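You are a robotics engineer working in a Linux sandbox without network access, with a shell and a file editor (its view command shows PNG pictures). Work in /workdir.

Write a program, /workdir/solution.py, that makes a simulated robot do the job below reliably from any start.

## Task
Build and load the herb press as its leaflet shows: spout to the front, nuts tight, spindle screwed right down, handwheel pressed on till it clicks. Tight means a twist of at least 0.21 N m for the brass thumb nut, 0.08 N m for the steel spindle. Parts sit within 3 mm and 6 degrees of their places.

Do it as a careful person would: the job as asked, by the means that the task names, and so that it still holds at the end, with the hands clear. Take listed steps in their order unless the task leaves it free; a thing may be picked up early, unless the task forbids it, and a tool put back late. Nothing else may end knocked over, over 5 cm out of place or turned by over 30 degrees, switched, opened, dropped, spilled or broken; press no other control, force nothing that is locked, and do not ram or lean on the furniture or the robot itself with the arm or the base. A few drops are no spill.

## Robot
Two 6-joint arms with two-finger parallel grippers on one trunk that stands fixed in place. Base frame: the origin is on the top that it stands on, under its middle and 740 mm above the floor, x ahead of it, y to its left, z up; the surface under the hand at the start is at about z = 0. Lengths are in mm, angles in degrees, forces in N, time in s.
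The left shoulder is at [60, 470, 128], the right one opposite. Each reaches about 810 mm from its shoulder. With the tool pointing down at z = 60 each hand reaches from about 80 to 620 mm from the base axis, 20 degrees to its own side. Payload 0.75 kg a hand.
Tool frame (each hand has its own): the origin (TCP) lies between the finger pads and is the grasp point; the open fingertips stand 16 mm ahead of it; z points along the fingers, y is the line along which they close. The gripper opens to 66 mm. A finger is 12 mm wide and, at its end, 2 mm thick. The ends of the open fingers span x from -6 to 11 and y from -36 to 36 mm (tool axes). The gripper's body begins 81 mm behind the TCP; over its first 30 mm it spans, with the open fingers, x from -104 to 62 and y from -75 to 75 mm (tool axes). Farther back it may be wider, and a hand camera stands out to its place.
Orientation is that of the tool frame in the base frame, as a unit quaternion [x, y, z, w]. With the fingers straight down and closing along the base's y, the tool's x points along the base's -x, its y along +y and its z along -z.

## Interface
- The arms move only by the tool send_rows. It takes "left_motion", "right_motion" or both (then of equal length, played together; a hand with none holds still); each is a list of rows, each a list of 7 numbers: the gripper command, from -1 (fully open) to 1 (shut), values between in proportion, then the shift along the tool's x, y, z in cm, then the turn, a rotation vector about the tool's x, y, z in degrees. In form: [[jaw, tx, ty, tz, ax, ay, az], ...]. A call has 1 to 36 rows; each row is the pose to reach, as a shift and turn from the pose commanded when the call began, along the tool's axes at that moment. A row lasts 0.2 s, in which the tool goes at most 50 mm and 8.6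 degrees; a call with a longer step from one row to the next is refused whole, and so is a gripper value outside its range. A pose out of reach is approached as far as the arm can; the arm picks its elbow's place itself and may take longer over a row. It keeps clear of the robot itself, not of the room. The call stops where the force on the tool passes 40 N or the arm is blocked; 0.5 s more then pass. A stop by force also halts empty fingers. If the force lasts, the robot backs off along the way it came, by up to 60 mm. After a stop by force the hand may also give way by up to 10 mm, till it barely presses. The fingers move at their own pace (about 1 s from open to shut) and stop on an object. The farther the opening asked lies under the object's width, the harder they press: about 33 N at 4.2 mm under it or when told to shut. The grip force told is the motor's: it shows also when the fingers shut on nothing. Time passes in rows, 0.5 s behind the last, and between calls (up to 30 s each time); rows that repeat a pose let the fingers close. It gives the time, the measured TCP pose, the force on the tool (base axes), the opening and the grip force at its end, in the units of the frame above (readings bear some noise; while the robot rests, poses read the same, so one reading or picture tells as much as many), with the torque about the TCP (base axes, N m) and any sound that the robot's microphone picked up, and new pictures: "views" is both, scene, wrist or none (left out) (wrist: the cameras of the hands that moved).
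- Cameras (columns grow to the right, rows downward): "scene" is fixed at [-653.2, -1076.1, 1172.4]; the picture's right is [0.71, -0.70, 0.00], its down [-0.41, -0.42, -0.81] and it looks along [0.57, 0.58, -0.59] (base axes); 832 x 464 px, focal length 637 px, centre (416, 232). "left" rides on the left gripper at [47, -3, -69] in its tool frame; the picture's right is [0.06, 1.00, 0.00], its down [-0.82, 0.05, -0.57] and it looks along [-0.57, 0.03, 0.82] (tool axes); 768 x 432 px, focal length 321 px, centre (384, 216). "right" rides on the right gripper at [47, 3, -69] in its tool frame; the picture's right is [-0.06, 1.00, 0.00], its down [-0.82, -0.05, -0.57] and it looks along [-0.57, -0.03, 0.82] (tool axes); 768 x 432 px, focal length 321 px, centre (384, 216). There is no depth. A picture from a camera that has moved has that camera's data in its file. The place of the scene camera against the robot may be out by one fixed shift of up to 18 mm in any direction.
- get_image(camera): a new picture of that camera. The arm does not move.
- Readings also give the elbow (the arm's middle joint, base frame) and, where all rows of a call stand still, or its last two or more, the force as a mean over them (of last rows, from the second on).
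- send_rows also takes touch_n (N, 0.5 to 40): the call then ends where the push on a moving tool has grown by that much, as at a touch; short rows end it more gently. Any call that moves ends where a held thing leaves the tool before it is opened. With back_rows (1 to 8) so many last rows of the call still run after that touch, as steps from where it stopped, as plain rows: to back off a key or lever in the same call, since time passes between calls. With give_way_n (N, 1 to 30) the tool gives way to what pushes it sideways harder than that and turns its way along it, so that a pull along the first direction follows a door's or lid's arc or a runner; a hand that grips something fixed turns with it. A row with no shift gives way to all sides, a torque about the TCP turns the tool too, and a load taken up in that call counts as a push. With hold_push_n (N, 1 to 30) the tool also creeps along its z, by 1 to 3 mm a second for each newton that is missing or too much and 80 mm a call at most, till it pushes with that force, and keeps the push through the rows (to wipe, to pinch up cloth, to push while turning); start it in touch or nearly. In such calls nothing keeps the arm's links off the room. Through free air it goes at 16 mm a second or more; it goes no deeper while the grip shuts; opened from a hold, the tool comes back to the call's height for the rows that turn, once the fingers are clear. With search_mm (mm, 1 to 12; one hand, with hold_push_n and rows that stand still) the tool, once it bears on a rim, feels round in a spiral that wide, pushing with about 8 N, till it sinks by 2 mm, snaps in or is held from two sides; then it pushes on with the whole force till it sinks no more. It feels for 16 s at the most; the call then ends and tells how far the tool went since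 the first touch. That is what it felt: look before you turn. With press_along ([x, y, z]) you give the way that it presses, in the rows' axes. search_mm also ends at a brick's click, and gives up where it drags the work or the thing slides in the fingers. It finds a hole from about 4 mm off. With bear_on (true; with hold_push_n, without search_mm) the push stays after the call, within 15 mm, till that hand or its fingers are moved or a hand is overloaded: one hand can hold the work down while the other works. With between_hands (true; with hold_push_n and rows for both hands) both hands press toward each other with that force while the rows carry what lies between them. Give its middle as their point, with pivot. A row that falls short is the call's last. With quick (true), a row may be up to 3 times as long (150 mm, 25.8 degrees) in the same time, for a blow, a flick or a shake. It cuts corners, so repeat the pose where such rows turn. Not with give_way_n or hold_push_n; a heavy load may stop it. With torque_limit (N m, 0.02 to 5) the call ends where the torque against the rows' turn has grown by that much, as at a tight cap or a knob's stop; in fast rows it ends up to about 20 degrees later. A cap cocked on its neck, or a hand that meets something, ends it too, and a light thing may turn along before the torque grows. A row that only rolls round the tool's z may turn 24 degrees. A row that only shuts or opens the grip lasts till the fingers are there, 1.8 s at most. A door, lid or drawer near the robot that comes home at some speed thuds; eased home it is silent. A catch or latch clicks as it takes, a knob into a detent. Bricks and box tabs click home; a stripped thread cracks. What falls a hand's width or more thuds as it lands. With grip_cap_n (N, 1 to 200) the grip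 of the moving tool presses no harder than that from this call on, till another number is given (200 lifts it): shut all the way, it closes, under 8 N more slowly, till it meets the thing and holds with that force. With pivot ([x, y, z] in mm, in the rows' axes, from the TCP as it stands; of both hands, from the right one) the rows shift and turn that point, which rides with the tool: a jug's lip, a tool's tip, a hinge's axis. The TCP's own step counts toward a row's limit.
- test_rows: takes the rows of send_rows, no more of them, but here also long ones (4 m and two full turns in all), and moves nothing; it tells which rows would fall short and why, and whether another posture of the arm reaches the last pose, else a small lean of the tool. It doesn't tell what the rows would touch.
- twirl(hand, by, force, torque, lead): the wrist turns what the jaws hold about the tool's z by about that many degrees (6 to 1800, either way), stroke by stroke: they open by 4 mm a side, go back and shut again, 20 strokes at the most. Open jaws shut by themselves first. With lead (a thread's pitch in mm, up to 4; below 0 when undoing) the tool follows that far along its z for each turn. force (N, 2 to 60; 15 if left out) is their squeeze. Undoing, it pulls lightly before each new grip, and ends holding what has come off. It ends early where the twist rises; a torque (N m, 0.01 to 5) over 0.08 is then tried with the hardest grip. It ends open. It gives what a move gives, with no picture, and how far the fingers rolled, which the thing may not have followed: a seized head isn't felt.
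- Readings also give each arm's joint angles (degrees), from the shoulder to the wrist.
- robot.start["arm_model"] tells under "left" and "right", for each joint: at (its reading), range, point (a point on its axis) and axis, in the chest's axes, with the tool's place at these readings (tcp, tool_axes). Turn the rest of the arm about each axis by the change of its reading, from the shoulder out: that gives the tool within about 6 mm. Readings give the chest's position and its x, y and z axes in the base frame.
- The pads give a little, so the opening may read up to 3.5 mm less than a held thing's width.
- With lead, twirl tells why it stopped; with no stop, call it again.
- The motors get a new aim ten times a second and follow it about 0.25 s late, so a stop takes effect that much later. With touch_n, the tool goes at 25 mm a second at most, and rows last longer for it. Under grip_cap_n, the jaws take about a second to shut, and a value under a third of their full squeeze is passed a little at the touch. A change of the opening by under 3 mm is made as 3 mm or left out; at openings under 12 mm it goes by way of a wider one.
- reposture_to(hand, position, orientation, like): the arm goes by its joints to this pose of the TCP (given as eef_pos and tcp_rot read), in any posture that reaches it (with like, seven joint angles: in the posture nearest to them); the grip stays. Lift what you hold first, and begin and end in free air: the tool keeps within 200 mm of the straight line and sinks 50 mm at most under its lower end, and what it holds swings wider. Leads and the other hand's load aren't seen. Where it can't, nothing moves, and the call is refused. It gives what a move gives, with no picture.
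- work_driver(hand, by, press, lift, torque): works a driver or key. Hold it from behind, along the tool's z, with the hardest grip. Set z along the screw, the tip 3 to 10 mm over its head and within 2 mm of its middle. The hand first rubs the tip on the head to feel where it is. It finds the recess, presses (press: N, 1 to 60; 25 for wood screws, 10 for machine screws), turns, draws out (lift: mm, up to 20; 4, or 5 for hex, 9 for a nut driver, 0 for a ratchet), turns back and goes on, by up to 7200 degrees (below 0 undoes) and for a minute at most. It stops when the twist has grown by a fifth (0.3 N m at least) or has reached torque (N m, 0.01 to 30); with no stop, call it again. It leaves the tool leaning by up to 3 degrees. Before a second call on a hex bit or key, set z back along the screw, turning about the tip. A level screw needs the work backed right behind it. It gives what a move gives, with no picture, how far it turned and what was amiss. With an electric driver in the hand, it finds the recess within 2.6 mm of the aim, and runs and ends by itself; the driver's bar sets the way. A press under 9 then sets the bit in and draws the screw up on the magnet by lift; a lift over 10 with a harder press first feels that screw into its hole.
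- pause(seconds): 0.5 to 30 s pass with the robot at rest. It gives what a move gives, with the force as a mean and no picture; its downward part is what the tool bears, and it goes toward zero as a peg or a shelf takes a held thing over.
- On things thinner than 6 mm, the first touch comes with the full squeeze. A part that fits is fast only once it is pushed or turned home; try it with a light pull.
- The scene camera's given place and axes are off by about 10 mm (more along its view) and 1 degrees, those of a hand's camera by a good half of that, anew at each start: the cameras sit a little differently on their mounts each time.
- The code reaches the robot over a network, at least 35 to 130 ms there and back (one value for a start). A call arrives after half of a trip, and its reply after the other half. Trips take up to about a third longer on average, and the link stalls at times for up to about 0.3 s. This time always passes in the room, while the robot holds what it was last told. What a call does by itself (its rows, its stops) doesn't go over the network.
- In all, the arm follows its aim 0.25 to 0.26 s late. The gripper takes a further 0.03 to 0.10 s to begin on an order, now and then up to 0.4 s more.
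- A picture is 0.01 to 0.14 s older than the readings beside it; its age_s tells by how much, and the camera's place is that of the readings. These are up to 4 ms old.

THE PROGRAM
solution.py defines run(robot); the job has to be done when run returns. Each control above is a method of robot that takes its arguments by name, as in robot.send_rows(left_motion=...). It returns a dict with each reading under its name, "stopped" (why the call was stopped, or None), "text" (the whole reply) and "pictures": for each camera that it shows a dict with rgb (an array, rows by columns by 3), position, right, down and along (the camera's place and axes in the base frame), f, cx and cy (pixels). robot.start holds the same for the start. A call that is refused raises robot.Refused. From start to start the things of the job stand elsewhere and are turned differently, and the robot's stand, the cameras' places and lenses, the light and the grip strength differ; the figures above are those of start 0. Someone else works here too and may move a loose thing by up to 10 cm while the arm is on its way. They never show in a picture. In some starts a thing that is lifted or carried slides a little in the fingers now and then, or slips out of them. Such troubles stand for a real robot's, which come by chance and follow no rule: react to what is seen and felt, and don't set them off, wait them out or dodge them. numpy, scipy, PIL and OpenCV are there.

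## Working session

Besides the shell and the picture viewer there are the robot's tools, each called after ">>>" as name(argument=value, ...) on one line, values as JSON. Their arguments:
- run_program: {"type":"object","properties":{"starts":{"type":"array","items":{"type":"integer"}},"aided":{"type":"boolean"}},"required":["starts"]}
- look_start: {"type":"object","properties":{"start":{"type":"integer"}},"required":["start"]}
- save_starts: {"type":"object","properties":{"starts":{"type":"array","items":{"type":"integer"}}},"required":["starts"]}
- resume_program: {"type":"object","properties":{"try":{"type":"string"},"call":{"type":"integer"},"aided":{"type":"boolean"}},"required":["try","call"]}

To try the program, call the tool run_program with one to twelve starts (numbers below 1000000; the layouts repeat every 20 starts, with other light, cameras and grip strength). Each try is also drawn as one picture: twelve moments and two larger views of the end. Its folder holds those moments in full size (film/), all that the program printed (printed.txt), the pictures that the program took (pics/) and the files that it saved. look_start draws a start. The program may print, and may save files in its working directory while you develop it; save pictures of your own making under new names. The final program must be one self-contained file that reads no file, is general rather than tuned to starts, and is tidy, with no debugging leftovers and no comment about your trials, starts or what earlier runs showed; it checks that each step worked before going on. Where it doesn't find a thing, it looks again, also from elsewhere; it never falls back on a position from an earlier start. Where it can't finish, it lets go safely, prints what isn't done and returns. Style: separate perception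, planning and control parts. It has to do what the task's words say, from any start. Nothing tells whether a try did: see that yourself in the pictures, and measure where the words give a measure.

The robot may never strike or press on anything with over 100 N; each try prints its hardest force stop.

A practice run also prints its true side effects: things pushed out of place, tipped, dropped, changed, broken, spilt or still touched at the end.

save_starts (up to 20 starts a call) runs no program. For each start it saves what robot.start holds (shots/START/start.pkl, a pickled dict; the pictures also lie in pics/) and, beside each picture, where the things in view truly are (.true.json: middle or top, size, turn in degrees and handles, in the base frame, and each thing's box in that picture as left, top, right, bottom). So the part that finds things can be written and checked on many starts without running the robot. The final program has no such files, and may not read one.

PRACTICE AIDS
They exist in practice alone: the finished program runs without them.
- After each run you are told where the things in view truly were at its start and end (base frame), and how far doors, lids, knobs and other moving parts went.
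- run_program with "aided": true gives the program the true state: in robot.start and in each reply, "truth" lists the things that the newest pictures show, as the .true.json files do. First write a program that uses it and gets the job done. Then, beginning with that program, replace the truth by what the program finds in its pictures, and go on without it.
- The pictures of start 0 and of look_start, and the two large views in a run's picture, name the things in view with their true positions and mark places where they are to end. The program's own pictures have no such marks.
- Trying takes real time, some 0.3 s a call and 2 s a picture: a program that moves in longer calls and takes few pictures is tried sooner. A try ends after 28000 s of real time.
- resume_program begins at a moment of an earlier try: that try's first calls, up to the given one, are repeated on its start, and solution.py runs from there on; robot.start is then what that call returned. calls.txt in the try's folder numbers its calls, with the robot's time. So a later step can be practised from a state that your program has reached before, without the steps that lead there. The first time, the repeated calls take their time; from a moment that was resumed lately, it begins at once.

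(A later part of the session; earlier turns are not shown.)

View /workdir/pics/a.png

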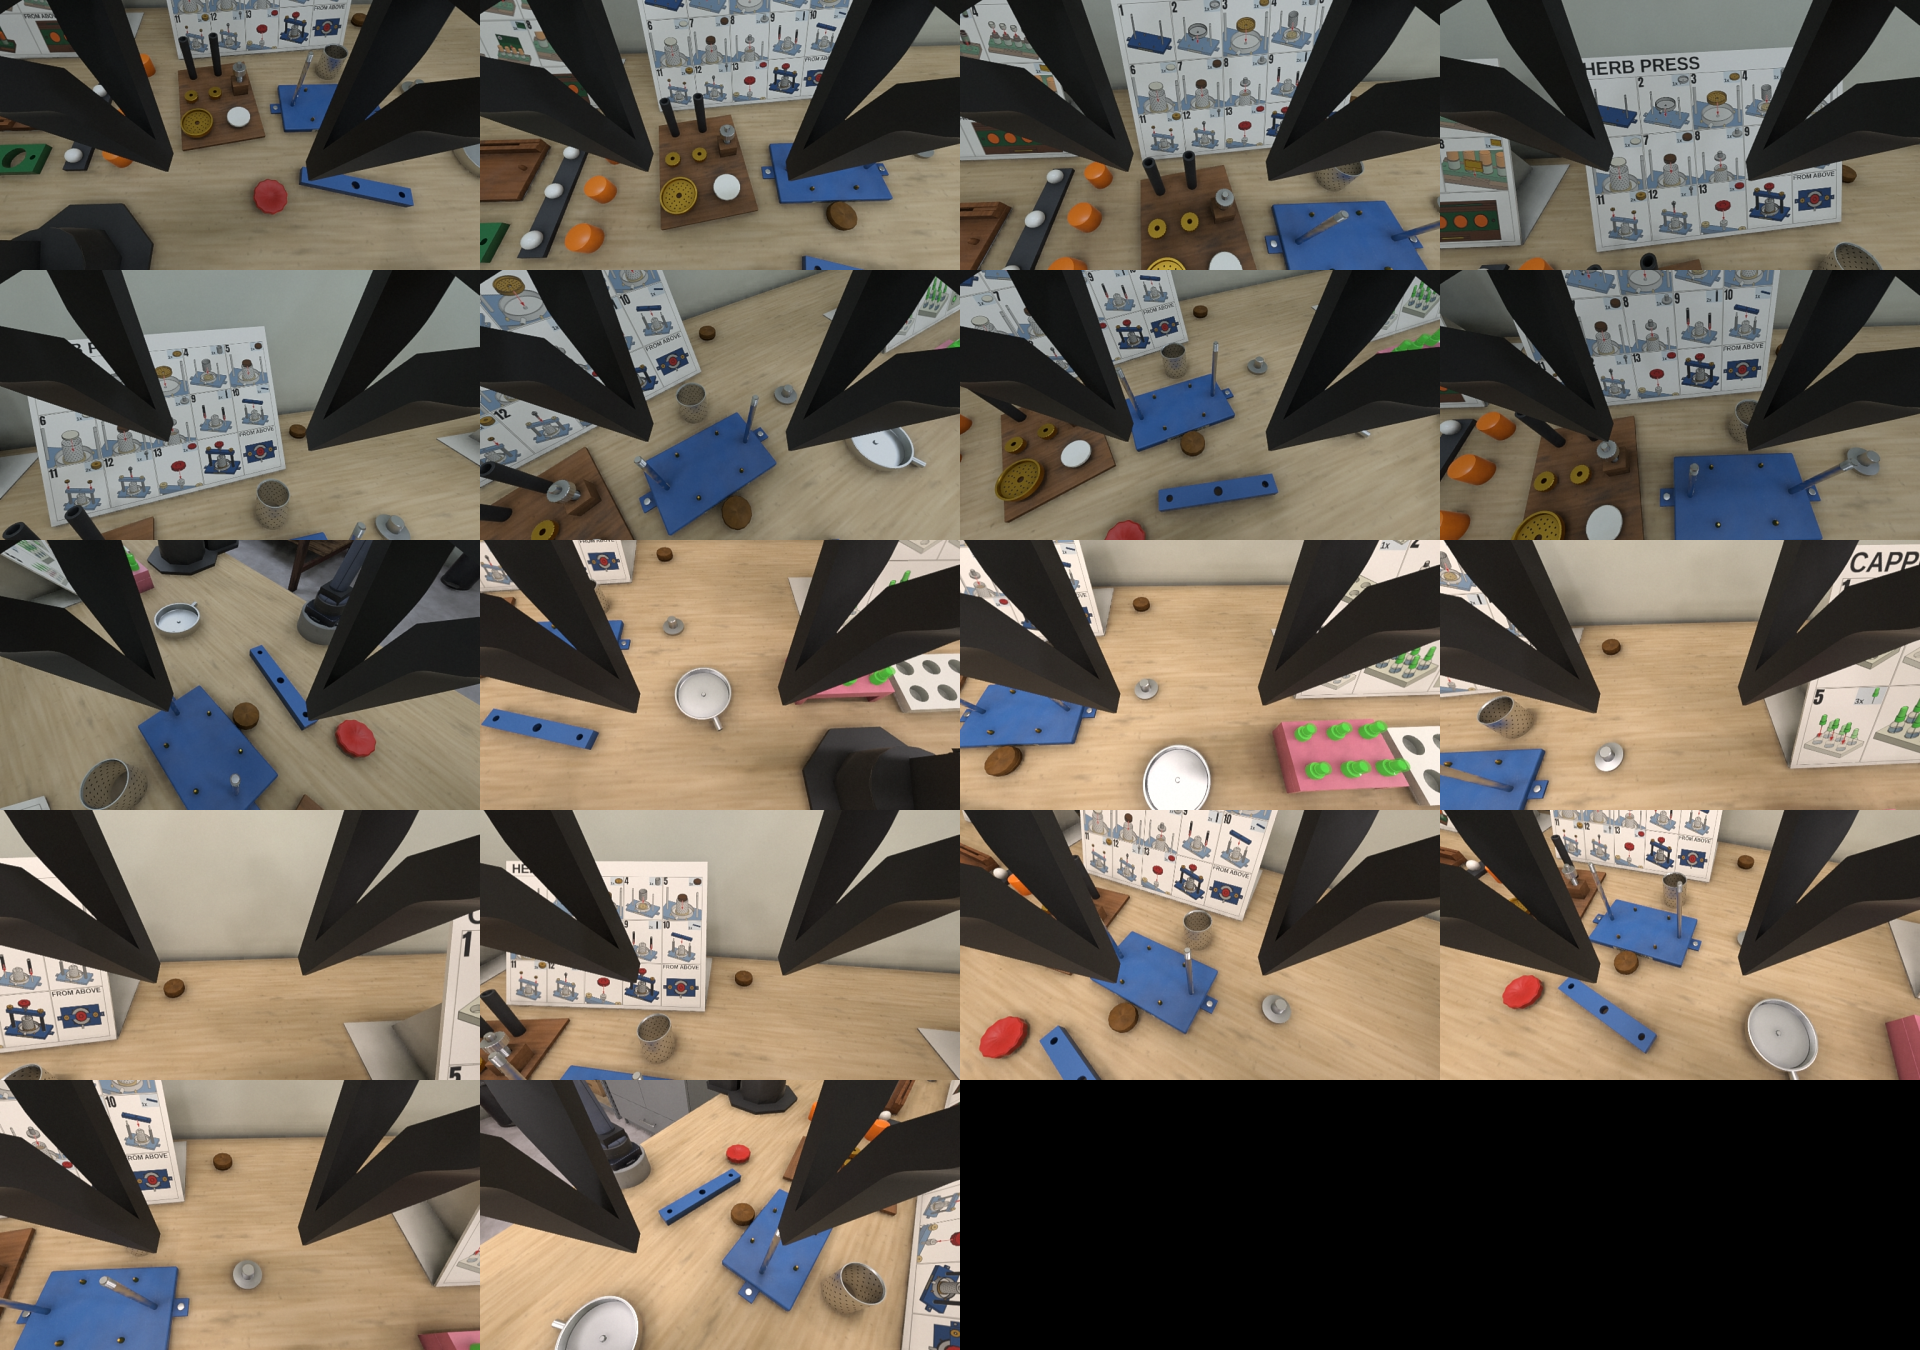

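```bash
cd /workdir && ls -la . src dev && cat src/a_geometry.py
```

```text
.:
total 80
drwxr-xr-x  8 agent agent  4096 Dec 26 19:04 .
drwxr-xr-x 22 root  root   4096 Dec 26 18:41 ..
drwxr-xr-x  2 agent agent  4096 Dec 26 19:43 dev
drwxr-xr-x  2 agent agent  4096 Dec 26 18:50 pics
drwxr-xr-x 24 agent agent  4096 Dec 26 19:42 runs
drwxr-xr-x 22 agent agent  4096 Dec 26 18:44 shots
-rw-r--r--  1 agent agent 39659 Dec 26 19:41 solution.py
drwxr-xr-x  2 agent agent  4096 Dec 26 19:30 src
drwxr-xr-x  3 agent agent  4096 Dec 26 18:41 start0
-rw-r--r--  1 agent agent   694 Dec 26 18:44 tab.py

dev:
total 1920
drwxr-xr-x 2 agent agent   4096 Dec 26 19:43 .
drwxr-xr-x 8 agent agent   4096 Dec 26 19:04 ..
-rw-r--r-- 1 agent agent   3989 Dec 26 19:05 basefit.py
-rw-r--r-- 1 agent agent   2809 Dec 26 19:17 basefit2.py
-rw-r--r-- 1 agent agent   3308 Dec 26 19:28 basefit3.py
-rw-r--r-- 1 agent agent    741 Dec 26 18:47 basepos.py
-rw-r--r-- 1 agent agent    287 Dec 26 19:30 build.py
-rw-r--r-- 1 agent agent 925756 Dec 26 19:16 camposes.pkl
-rw-r--r-- 1 agent agent 925790 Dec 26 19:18 camposes2.pkl
-rw-r--r-- 1 agent agent   3954 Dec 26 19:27 core.py
-rw-r--r-- 1 agent agent    928 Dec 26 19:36 crops.py
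-rw-r--r-- 1 agent agent   2203 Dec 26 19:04 fing.py
-rw-r--r-- 1 agent agent    971 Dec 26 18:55 fr.py
-rw-r--r-- 1 agent agent    911 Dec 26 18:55 fr2.py
-rw-r--r-- 1 agent agent    868 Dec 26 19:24 fr3.py
-rw-r--r-- 1 agent agent   1434 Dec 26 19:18 kfit.py
-rw-r--r-- 1 agent agent   1289 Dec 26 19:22 kfit2.py
-rw-r--r-- 1 agent agent    462 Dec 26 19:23 kfit3.py
-rw-r--r-- 1 agent agent   1593 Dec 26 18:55 kin.py
-rw-r--r-- 1 agent agent   1333 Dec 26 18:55 lib0.py
-rw-r--r-- 1 agent agent   4843 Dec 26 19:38 partfit.py
-rw-r--r-- 1 agent agent   1152 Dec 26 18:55 plot.py
-rw-r--r-- 1 agent agent    336 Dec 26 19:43 sheet.py
-rw-r--r-- 1 agent agent    980 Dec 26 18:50 v1.py
-rw-r--r-- 1 agent agent   5271 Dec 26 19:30 x_collect.py
-rw-r--r-- 1 agent agent   1211 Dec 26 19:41 x_survey.py

src:
total 60
drwxr-xr-x 2 agent agent  4096 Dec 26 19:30 .
drwxr-xr-x 8 agent agent  4096 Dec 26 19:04 ..
-rw-r--r-- 1 agent agent  9435 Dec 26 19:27 a_geometry.py
-rw-r--r-- 1 agent agent  4506 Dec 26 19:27 b1_robot_model.py
-rw-r--r-- 1 agent agent 10683 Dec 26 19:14 c1_edges.py
-rw-r--r-- 1 agent agent  5474 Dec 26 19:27 c2_calibration.py
-rw-r--r-- 1 agent agent  8344 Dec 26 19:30 e_control.py
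"""Builds and loads the herb press with two arms.

The file has five parts: geometry, models of the things, perception, planning and control;
the job that uses them comes last. Lengths are in mm and angles in radians unless noted.
"""
import functools
import itertools
import math
from dataclasses import dataclass, field

import cv2
import numpy as np
from scipy import linalg, ndimage
from scipy.spatial import ConvexHull
from scipy.spatial.transform import Rotation

# ======================================================================================
# Geometry
# ======================================================================================

DEG = np.pi / 180
UP = np.array([0.0, 0.0, 1.0])


def unit(v):
    v = np.asarray(v, float)
    return v / (np.linalg.norm(v, axis=-1, keepdims=True) + 1e-12)


def wrap(angle):
    return (angle + np.pi) % (2 * np.pi) - np.pi


def rot_x(a):
    c, s = math.cos(a), math.sin(a)
    return np.array([[1, 0, 0], [0, c, -s], [0, s, c]])


def rot_y(a):
    c, s = math.cos(a), math.sin(a)
    return np.array([[c, 0, s], [0, 1, 0], [-s, 0, c]])


def rot_z(a):
    c, s = math.cos(a), math.sin(a)
    return np.array([[c, -s, 0], [s, c, 0], [0, 0, 1]])


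def rot_exp(vector):
    return Rotation.from_rotvec(vector).as_matrix()


def rot_log(matrix):
    return Rotation.from_matrix(matrix).as_rotvec()


def rot_between(a, b):
    """The shortest turn that takes direction a to direction b."""
    a, b = unit(a), unit(b)
    axis = np.cross(a, b)
    return rot_exp(unit(axis) * np.arctan2(np.linalg.norm(axis), a @ b))


def frame(position=(0, 0, 0), rotation=None):
    pose = np.eye(4)
    pose[:3, 3] = position
    if rotation is not None:
        pose[:3, :3] = rotation
    return pose


def inverse(pose):
    return frame(-pose[:3, :3].T @ pose[:3, 3], pose[:3, :3].T)


def carry(pose, points):
    return np.asarray(points, float) @ pose[:3, :3].T + pose[:3, 3]


def motion(twist, pivot):
    """The rigid motion that turns by twist[3:] about the pivot and shifts by twist[:3]."""
    turn = rot_exp(twist[3:])
    return frame(pivot - turn @ pivot + twist[:3], turn)


def twist_between(start, end):
    """Shift and turn, in the outer frame's axes, that lead from one pose to another."""
    return np.r_[end[:3, 3] - start[:3, 3], rot_log(end[:3, :3] @ start[:3, :3].T)]


def displaced(pose, twist):
    return motion(np.asarray(twist, float), pose[:3, 3]) @ pose


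def shifted(pose, shift):
    return frame(shift) @ pose


def tilt_of(pose):
    """The angle between a pose's z axis and the vertical."""
    return np.arccos(np.clip(pose[2, 2], -1, 1))


def yaw_of(pose):
    return np.arctan2(pose[1, 0], pose[0, 0])


def spread(shift, turn):
    """A pose covariance from standard deviations: mm and degrees, one or three of each."""
    return np.diag(np.r_[np.broadcast_to(shift, 3), np.broadcast_to(turn, 3) * DEG] ** 2)


class Tube:
    """An upright solid or hollow cylinder."""

    def __init__(self, radius, z0, z1, bore=0.0, at=(0, 0)):
        self.radius, self.bore, self.z0, self.z1 = radius, bore, z0, z1
        self.at = np.array(at, float)

    def crossed(self, eye, rays, far, grow):
        """Which of the segments from eye to eye + far * ray run through the solid."""
        dz = np.where(np.abs(rays[:, 2]) < 1e-9, 1e-9, rays[:, 2])
        ta, tb = (self.z0 - grow - eye[2]) / dz, (self.z1 + grow - eye[2]) / dz
        t0, t1 = np.maximum(np.minimum(ta, tb), 0), np.minimum(np.maximum(ta, tb), far)
        origin = eye[:2] - self.at
        a = rays[:, 0] ** 2 + rays[:, 1] ** 2 + 1e-12
        b = rays[:, :2] @ origin

        def squared(t):
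            return a * t * t + 2 * b * t + origin @ origin

        nearest = squared(np.clip(-b / a, t0, t1))
        farthest = np.maximum(squared(t0), squared(t1))
        inner = max(self.bore - grow, 0) if self.bore else 0
        return (t1 > t0) & (nearest < (self.radius + grow) ** 2) & (farthest > inner ** 2)

    def distance(self, points):
        radial = np.hypot(points[:, 0] - self.at[0], points[:, 1] - self.at[1])
        across = radial - self.radius
        if self.bore:
            across = np.maximum(across, self.bore - radial)
        along = np.maximum(self.z0 - points[:, 2], points[:, 2] - self.z1)
        outside = np.hypot(np.maximum(across, 0), np.maximum(along, 0))
        return outside + np.minimum(np.maximum(across, along), 0)


class Hull:
    """The convex hull of some corners."""

    def __init__(self, corners):
        self.corners = np.array(corners, float)
        self.planes = np.unique(ConvexHull(self.corners).equations.round(6), axis=0)

    def crossed(self, eye, rays, far, grow):
        height = self.planes[:, :3] @ eye + self.planes[:, 3] - grow
        slope = rays @ self.planes[:, :3].T
        slope = np.where(np.abs(slope) < 1e-9, 1e-9, slope)
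        t = -height / slope
        enter = np.where(slope < 0, t, 0).max(axis=1)
        leave = np.where(slope > 0, t, np.inf).min(axis=1)
        return np.minimum(leave, far) > np.maximum(enter, 0)

    def distance(self, points):
        return (points @ self.planes[:, :3].T + self.planes[:, 3]).max(axis=1)


def block(xs, ys, zs):
    return Hull(list(itertools.product(xs, ys, zs)))


class Shape:
    """A rigid thing: solids that hide and obstruct, and the edges that a camera can see.

    tint is the direction in colour space in which the thing differs from what is behind it;
    without one, any change of colour counts as its outline.
    """

    def __init__(self, tint=None, spacing=1.5):
        self.tint = np.zeros(3) if tint is None else unit(tint)
        self.spacing = spacing
        self.solids, self.barrels = [], []
        self.points, self.tangents = np.zeros((0, 3)), np.zeros((0, 3))
        self.tinted = np.zeros(0, bool)

    def _add(self, points, tangents, tinted):
        self.points = np.vstack([self.points, points])
        self.tangents = np.vstack([self.tangents, np.broadcast_to(tangents, points.shape)])
        self.tinted = np.r_[self.tinted, np.full(len(points), tinted)]
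        return self

    def _stations(self, length):
        count = max(int(round(length) / self.spacing), 3)
        return (np.arange(count) + 0.5) / count

    def solid(self, *solids):
        self.solids += solids
        return self

    def ring(self, radius, z, at=(0, 0), tinted=True):
        angles = 2 * np.pi * self._stations(max(2 * np.pi * round(radius), 12 * self.spacing))
        c, s = np.cos(angles), np.sin(angles)
        points = np.c_[at[0] + radius * c, at[1] + radius * s, np.full(len(c), z)]
        return self._add(points, np.c_[-s, c, 0 * c], tinted)

    def line(self, a, b, tinted=True):
        a, b = np.array(a, float), np.array(b, float)
        stations = self._stations(np.linalg.norm(b - a))
        return self._add(a + np.outer(stations, b - a), unit(b - a), tinted)

    def barrel(self, radius, a, b, tinted=True):
        """The two side lines of a cylinder from a to b, which depend on the viewpoint."""
        a, b = np.array(a, float), np.array(b, float)
        spine = a + np.outer(self._stations(np.linalg.norm(b - a)), b - a)
        self.barrels.append((radius, spine, unit(b - a), tinted))
        return self

    def drum(self, radius, z0, z1, bore=0.0, at=(0, 0), foot=True, tinted=True):
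        """An upright cylinder with its rims and side lines."""
        self.solid(Tube(radius, z0, z1, bore, at)).ring(radius, z1, at, tinted)
        self.barrel(radius, (*at, z0), (*at, z1), tinted)
        if foot:
            self.ring(radius, z0, at, tinted)
        return self.ring(bore, z1, at, tinted) if bore else self

    def slab(self, xs, ys, zs):
        """A box with its twelve edges."""
        self.solid(block(xs, ys, zs))
        for a, b in itertools.combinations(itertools.product(xs, ys, zs), 2):
            if sum(p != q for p, q in zip(a, b)) == 1:
                self.line(a, b)
        return self

    def edges(self, eye):
        """Edge points, their tangents and tint flags, as seen from eye in the shape's frame."""
        points, tangents, tinted = [self.points], [self.tangents], [self.tinted]
        for radius, spine, axis, flag in self.barrels:
            toward = eye - spine[0]
            toward = toward - axis * (toward @ axis)
            lean = min(radius / (np.linalg.norm(toward) + 1e-9), 0.99)
            for side in (-1, 1):
                normal = lean * unit(toward) + side * np.sqrt(1 - lean ** 2) * np.cross(axis, unit(toward))
                points.append(spine + radius * normal)
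                tangents.append(np.broadcast_to(axis, spine.shape))
                tinted.append(np.full(len(spine), flag))
        return np.vstack(points), np.vstack(tangents), np.concatenate(tinted)


@dataclass
class Body:
    """A shape at a pose."""
    shape: Shape
    pose: np.ndarray = field(default_factory=frame)

    def moved(self, by):
        return Body(self.shape, by @ self.pose)

    def crossed(self, eye, rays, far, grow=0.0):
        eye, rays = carry(inverse(self.pose), eye), rays @ self.pose[:3, :3]
        hit = np.zeros(len(rays), bool)
        for solid in self.shape.solids:
            hit |= solid.crossed(eye, rays, far, grow)
        return hit

    def distance(self, points):
        points = carry(inverse(self.pose), points)
        return np.min([solid.distance(points) for solid in self.shape.solids], axis=0)
```

```bash
cd /workdir && cat src/b1_robot_model.py src/c1_edges.py
```

```text
# ======================================================================================
# Models: the robot
# ======================================================================================

FULL_GAP = 66.0
FINGERTIP = 16.0
PAD_MIDDLE = 3.4
FINGERS_DOWN = np.diag([-1.0, 1.0, -1.0])


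def camera_mount(side):
    """The nominal pose of a hand's camera in its tool frame."""
    sign = 1 if side == "left" else -1
    along = unit([-0.5735, sign * 0.0345, 0.8185])
    down = unit(np.cross(along, [sign * 0.06, 0.9982, 0]))
    return frame([47.8, -sign * 2.8, -68.1], np.c_[np.cross(down, along), down, along])


def finger_solids(gap):
    solids = []
    for side in (-1, 1):
        tip = [(x, y, FINGERTIP) for x in (-1.5, 8.4) for y in (0, 1.85)]
        knuckle = [(x, y, -35) for x in (-20.2, 18.5) for y in (5.2, 24.4)]
        heel = [(x, y, -52) for x in (-28, 28) for y in (3, 30)]
        root = [(x, y, -81) for x in (-22, 22) for y in (3, 30)]
        for corners in (tip + knuckle, knuckle + heel + root):
            solids.append(Hull([(x, side * (gap / 2 + y), z) for x, y, z in corners]))
    return solids


@functools.lru_cache(maxsize=200)
def finger_shape(gap):
    """The fingers at an opening, with the edges that the hand's own camera sees."""
    shape = Shape((-1, -1, -1), 1.0).solid(*finger_solids(gap))
    for side in (-1, 1):
        inner, outer = side * gap / 2, side * (gap / 2 + 1.85)
        shape.line((-2.1, inner + side * 0.16, 14.5), (-19.6, inner + side * 5.08, -33.5))
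        shape.line((0.0, inner, FINGERTIP), (6.9, inner, FINGERTIP))
        shape.line((8.7, outer + side * 0.68, 14.5), (15.5, outer + side * 15.75, -19.7))
    return shape


@functools.lru_cache(maxsize=200)
def hand_shape(gap):
    """Fingers, rail, camera, the housing opposite it and the wrist, in the tool frame."""
    return Shape().solid(*finger_solids(gap), block((-26, 26), (-75, 75), (-118, -81)),
                         block((36, 64), (-16, 16), (-92, -62)), block((-106, -30), (-24, 24), (-158, -100)),
                         block((-34, 40), (-34, 34), (-230, -81)))


class Linkage:
    """The kinematics of one arm: waist, shoulder, elbow and a wrist whose three axes meet."""

    UPPER_ARM, CRANK, FOREARM, HAND = 305.85, 11.227 * DEG, 300.0, 199.8
    LOW = np.array([-100, -85, 23, -115, 14, -169]) * DEG
    HIGH = np.array([100, 65, 160, 115, 122, 169]) * DEG

    def __init__(self, shoulder):
        self.shoulder = np.array(shoulder, float)

    def chain(self, q):
        """The tool's pose, and a point on and the direction of each joint's axis."""
        waist = rot_z(q[0])
        elbow = self.shoulder + self.UPPER_ARM * waist @ rot_y(q[1] + self.CRANK)[:, 2]
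        forearm = waist @ rot_y(q[1] + q[2])
        wrist = elbow + self.FOREARM * forearm[:, 2]
        rolled = forearm @ rot_z(q[3])
        tool = rolled @ rot_y(q[4]) @ rot_z(q[5])
        points = np.array([self.shoulder, self.shoulder, elbow, wrist, wrist, wrist])
        axes = np.array([UP, waist[:, 1], waist[:, 1], forearm[:, 2], rolled[:, 1], tool[:, 2]])
        return frame(wrist + self.HAND * tool[:, 2], tool), points, axes

    def forward(self, q):
        return self.chain(q)[0]

    def jacobian(self, q, point=None):
        """The twist at a point (the TCP if none is given) that each joint causes."""
        pose, points, axes = self.chain(q)
        return np.vstack([np.cross(axes, (pose[:3, 3] if point is None else point) - points).T, axes.T])

    def solve(self, pose):
        """The joint angles for a tool pose, elbow up; beyond reach the arm is stretched out."""
        wrist = pose[:3, 3] - self.HAND * pose[:3, 2] - self.shoulder
        upper, fore = self.UPPER_ARM, self.FOREARM
        bend = math.acos(min(max((wrist @ wrist - upper ** 2 - fore ** 2) / (2 * upper * fore), -1), 1))
        waist = math.atan2(wrist[1], wrist[0])
        lean = (math.atan2(math.hypot(wrist[0], wrist[1]), wrist[2])
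                - math.atan2(fore * math.sin(bend), upper + fore * math.cos(bend)))
        rest = (rot_z(waist) @ rot_y(lean + bend)).T @ pose[:3, :3]
        return np.array([waist, lean - self.CRANK, bend + self.CRANK, math.atan2(rest[1, 2], rest[0, 2]),
                         math.acos(min(max(rest[2, 2], -1), 1)), math.atan2(rest[2, 1], -rest[2, 0])])

    def slack(self, q):
        """How far the joint nearest to the end of its working range is from that end."""
        return min((q - self.LOW).min(), (self.HIGH - q).min())
# ======================================================================================
# Perception: fitting shapes to the edges in a picture
# ======================================================================================

class View:
    """A picture with the pose of its camera (x right, y down, z along the view)."""

    def __init__(self, picture, pose, blockers=()):
        self.rgb = np.ascontiguousarray(picture["rgb"], np.uint8)
        self.focal = float(picture["f"])
        self.centre = np.array([picture["cx"], picture["cy"]]) - 0.5
        self.pose = pose
        self.blockers = list(blockers)
        self._slopes = {}

    @property
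    def eye(self):
        return self.pose[:3, 3]

    def relocate(self, by):
        """Moves the camera, and what rides with it, by a rigid motion."""
        self.pose = by @ self.pose
        self.blockers = [body.moved(by) for body in self.blockers]

    def project(self, points):
        local = (np.asarray(points, float) - self.eye) @ self.pose[:3, :3]
        depth = np.maximum(local[..., 2], 1e-3)
        return self.centre + self.focal * local[..., :2] / depth[..., None], depth

    def rays(self, pixels):
        flat = (np.asarray(pixels, float) - self.centre) / self.focal
        return np.concatenate([flat, np.ones(flat.shape[:-1] + (1,))], axis=-1) @ self.pose[:3, :3].T

    def on_level(self, pixels, z):
        """Where the rays through these pixels meet the level plane at height z."""
        rays = self.rays(pixels)
        return self.eye + rays * ((z - self.eye[2]) / np.minimum(rays[..., 2:], -1e-3))

    def within(self, pixels, margin=3):
        size = np.array(self.rgb.shape[1::-1])
        return np.all((pixels > margin) & (pixels < size - 1 - margin), axis=-1)

    def sees(self, points, blockers=()):
        """Which points lie in the picture with nothing known in front of them."""
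        points = np.atleast_2d(points)
        pixels, depth = self.project(points)
        seen = self.within(pixels) & (depth > 15)
        for body in (*self.blockers, *blockers):
            seen &= ~body.crossed(self.eye, points - self.eye, 0.99, 1.0)
        return seen

    def colours(self, pixels):
        return sample(self.rgb, pixels).astype(float)

    def slopes(self, blur):
        """Colour gradients along x and y, as a share of the brightness nearby."""
        if blur not in self._slopes:
            smooth = cv2.GaussianBlur(self.rgb.astype(np.float32), (0, 0), blur)
            level = cv2.GaussianBlur(smooth.mean(axis=2), (0, 0), 7)[..., None] + 40
            gain = max(blur, 1.0) / (8 * level)
            self._slopes[blur] = (cv2.Sobel(smooth, -1, 1, 0) * gain, cv2.Sobel(smooth, -1, 0, 1) * gain)
        return self._slopes[blur]

    def contrast(self, pixels, normals, tints, blur):
        """Edge strength, 0 to 1, across each sample's normal at each of its trial pixels."""
        gx, gy = (sample(slope, pixels) for slope in self.slopes(blur))
        nx, ny = (normals[:, i, None, None].astype(np.float32) for i in (0, 1))
        across, along = gx * nx + gy * ny, gy * nx - gx * ny
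        plain = np.sqrt((across ** 2).sum(axis=2)) * 0.7
        tinted = -(across * tints[:, None, :].astype(np.float32)).sum(axis=2)
        strength = np.where(tints.any(axis=1)[:, None], tinted, plain)
        strength = np.maximum(strength - 0.35 * np.sqrt((along ** 2).sum(axis=2)) - 0.004, 0)
        return strength / (strength + 0.04)


def sample(image, pixels):
    grid = np.asarray(pixels, np.float32)
    flat = grid.reshape(-1, 1, 2) if grid.ndim < 3 else grid
    values = cv2.remap(image, flat, None, cv2.INTER_LINEAR, borderMode=cv2.BORDER_REPLICATE)
    return values.reshape(grid.shape[:-1] + image.shape[2:])


@dataclass
class Outline:
    """The edge samples of some bodies that a view should show."""
    points: np.ndarray
    pixels: np.ndarray
    normals: np.ndarray
    tints: np.ndarray
    index: np.ndarray
    total: int

    def __len__(self):
        return len(self.points)


def outline(view, bodies, blockers=(), margin=1.0):
    """Finds the visible edge samples; those on a tinted silhouette get outward normals."""
    eye, columns, total = view.eye, [], 0
    for body in bodies:
        points, tangents, tinted = body.shape.edges(carry(inverse(body.pose), eye))
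        points, tangents = carry(body.pose, points), tangents @ body.pose[:3, :3].T
        index = total + np.arange(len(points))
        total += len(points)
        pixels, depth = view.project(points)
        rays = points - eye
        lengths = np.linalg.norm(rays, axis=1)
        sideways = np.cross(rays / lengths[:, None], tangents)
        keep = view.within(pixels) & (depth > 15) & (np.linalg.norm(sideways, axis=1) > 0.15)
        for other in bodies:
            keep &= ~other.crossed(eye, rays, 1 - 1.5 / lengths, -0.25 if other is body else 0.1)
        for other in (*view.blockers, *blockers):
            keep &= ~other.crossed(eye, rays, 1 - 1.5 / lengths, margin)
        points, pixels, rays, index, tinted = (a[keep] for a in (points, pixels, rays, index, tinted))
        sideways = unit(sideways[keep])
        sign = np.zeros(len(points))
        if body.shape.tint.any():
            alike = [other for other in bodies if other.shape.tint @ body.shape.tint > 0.99]
            for side in (-1, 1):
                covered = [other.crossed(eye, rays + 0.9 * side * sideways, np.inf) for other in alike]
                sign -= side * np.any(covered, axis=0)
        step = view.project(points + tangents[keep] * 0.1)[0] - pixels
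        normals = unit(np.c_[-step[:, 1], step[:, 0]])
        outward = view.project(points + 0.1 * sideways * np.where(sign < 0, -1, 1)[:, None])[0] - pixels
        normals *= np.where((normals * outward).sum(axis=1) < 0, -1, 1)[:, None]
        columns.append((points, pixels, normals, np.outer((sign != 0) & tinted, body.shape.tint), index))
    return Outline(*(np.concatenate(column) for column in zip(*columns)), total)


def pixel_jacobian(view, points, pivot):
    """How the pixels of points move with a small twist of them about the pivot."""
    local = (points - view.eye) @ view.pose[:3, :3]
    axes = view.pose[:3, :3].T
    by_shift = axes[None, :2] - local[:, :2, None] / local[:, 2, None, None] * axes[None, 2:]
    by_shift = by_shift * (view.focal / local[:, 2, None, None])
    return np.concatenate([by_shift, np.cross((points - pivot)[:, None, :], by_shift)], axis=2)


def edge_candidates(view, edges, reach, blur):
    """Offsets along each normal at which the picture has an edge, and their strengths."""
    step = 0.5 if reach < 6 else 1.0
    offsets = np.arange(-reach - step, reach + 1.5 * step, step)
    trial = edges.pixels[:, None] + offsets[None, :, None] * edges.normals[:, None]
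    profile = view.contrast(trial, edges.normals, edges.tints, blur)
    before, here, after = profile[:, :-2], profile[:, 1:-1], profile[:, 2:]
    peak = (here > before) & (here >= after)
    fraction = 0.5 * (after - before) / np.maximum(2 * here - before - after, 1e-6)
    return offsets[1:-1] + step * np.where(peak, fraction, 0), np.where(peak, here, 0)


@dataclass
class Fit:
    """The motion that lays bodies onto a picture, and how well the picture bears it out."""
    motion: np.ndarray
    information: np.ndarray
    score: float
    seen: float
    count: int


NO_FIT = Fit(np.eye(4), np.zeros((6, 6)), 0.0, 0.0, 0)


def best_slides(view, edges, pivot, cov, count):
    """Twists that slide the whole outline to where it meets most edges, best first."""
    mean = pixel_jacobian(view, edges.points, pivot).mean(axis=0)
    play = mean @ cov @ mean.T
    reach = np.minimum(2.8 * np.sqrt(np.diag(play)), 90)
    if reach.max() < 2.5:
        return [np.zeros(6)]
    step, blur = (1.0, 0.8) if reach.max() < 12 else (2.0, 1.5) if reach.max() < 50 else (3.0, 2.2)
    xs, ys = (step * np.arange(-np.ceil(r / step), np.ceil(r / step) + 1) for r in reach)
    slides = np.stack(np.meshgrid(xs, ys), axis=-1)
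    flat = slides.reshape(-1, 2)
    some = slice(None, None, len(edges) // 160 + 1)
    trial = edges.pixels[some, None] + flat[None]
    score = view.contrast(trial, edges.normals[some], edges.tints[some], blur).mean(axis=0)
    score = score * np.exp(-0.02 * np.einsum("ni,ij,nj->n", flat, np.linalg.inv(play), flat))
    score = score.reshape(slides.shape[:2])
    peaks = np.argwhere((score == ndimage.maximum_filter(score, 5)) & (score >= 0.7 * score.max()))
    peaks = sorted(map(tuple, peaks), key=lambda p: -score[p])[:count]
    return [cov @ mean.T @ np.linalg.solve(play, slides[p]) for p in peaks]


def refine(view, bodies, pivot, cov, twist, blockers, widths):
    """Draws an outline onto the edges near it, looking less and less far around."""
    prior = np.linalg.inv(cov)
    for width in widths:
        move = motion(twist, pivot)
        edges = outline(view, [body.moved(move) for body in bodies], blockers)
        if len(edges) < 8:
            return NO_FIT
        offsets, strengths = edge_candidates(view, edges, np.ceil(2.5 * width + 1), 0.8 if width < 3 else 1.5)
        rows = np.einsum("ni,nij->nj", edges.normals, pixel_jacobian(view, edges.points, pivot + twist[:3]))
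        change = np.zeros(6)
        for _ in range(4):
            miss = offsets - (rows @ change)[:, None]
            share = strengths ** 2 * np.exp(-0.5 * (miss / width) ** 2)
            weight = share.sum(axis=1) / (share.sum(axis=1) + 0.12)
            aim = (share * offsets).sum(axis=1) / (share.sum(axis=1) + 1e-9)
            weighted = rows.T * (weight / max(width, 1.3) ** 2)
            information = weighted @ rows
            change = np.linalg.solve(information + prior, weighted @ aim - prior @ twist)
        twist = np.r_[twist[:3] + change[:3], rot_log(rot_exp(change[3:]) @ rot_exp(twist[3:]))]
    support = (strengths * np.exp(-0.5 * (miss / 1.1) ** 2)).max(axis=1)
    score = support.mean() * np.exp(-0.004 * twist @ prior @ twist)
    return Fit(motion(twist, pivot), information, float(score), len(edges) / edges.total, len(edges))


def fit_bodies(view, bodies, pivot, cov, blockers=(), width=2.5, tries=3):
    """Fits bodies that move as one; cov tells how far they may shift and turn about the pivot."""
    edges = outline(view, bodies, blockers)
    if len(edges) < 8:
        return NO_FIT
    widths = [w for w in (9, 6, 4, 2.5, 1.6, 1.1) if w <= width] + [0.8]
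    fits = [refine(view, bodies, pivot, cov, start, blockers, widths)
            for start in best_slides(view, edges, pivot, cov, tries)]
    return max(fits, key=lambda fit: fit.score * min(fit.count / len(edges), 1) ** 0.5, default=NO_FIT)
```

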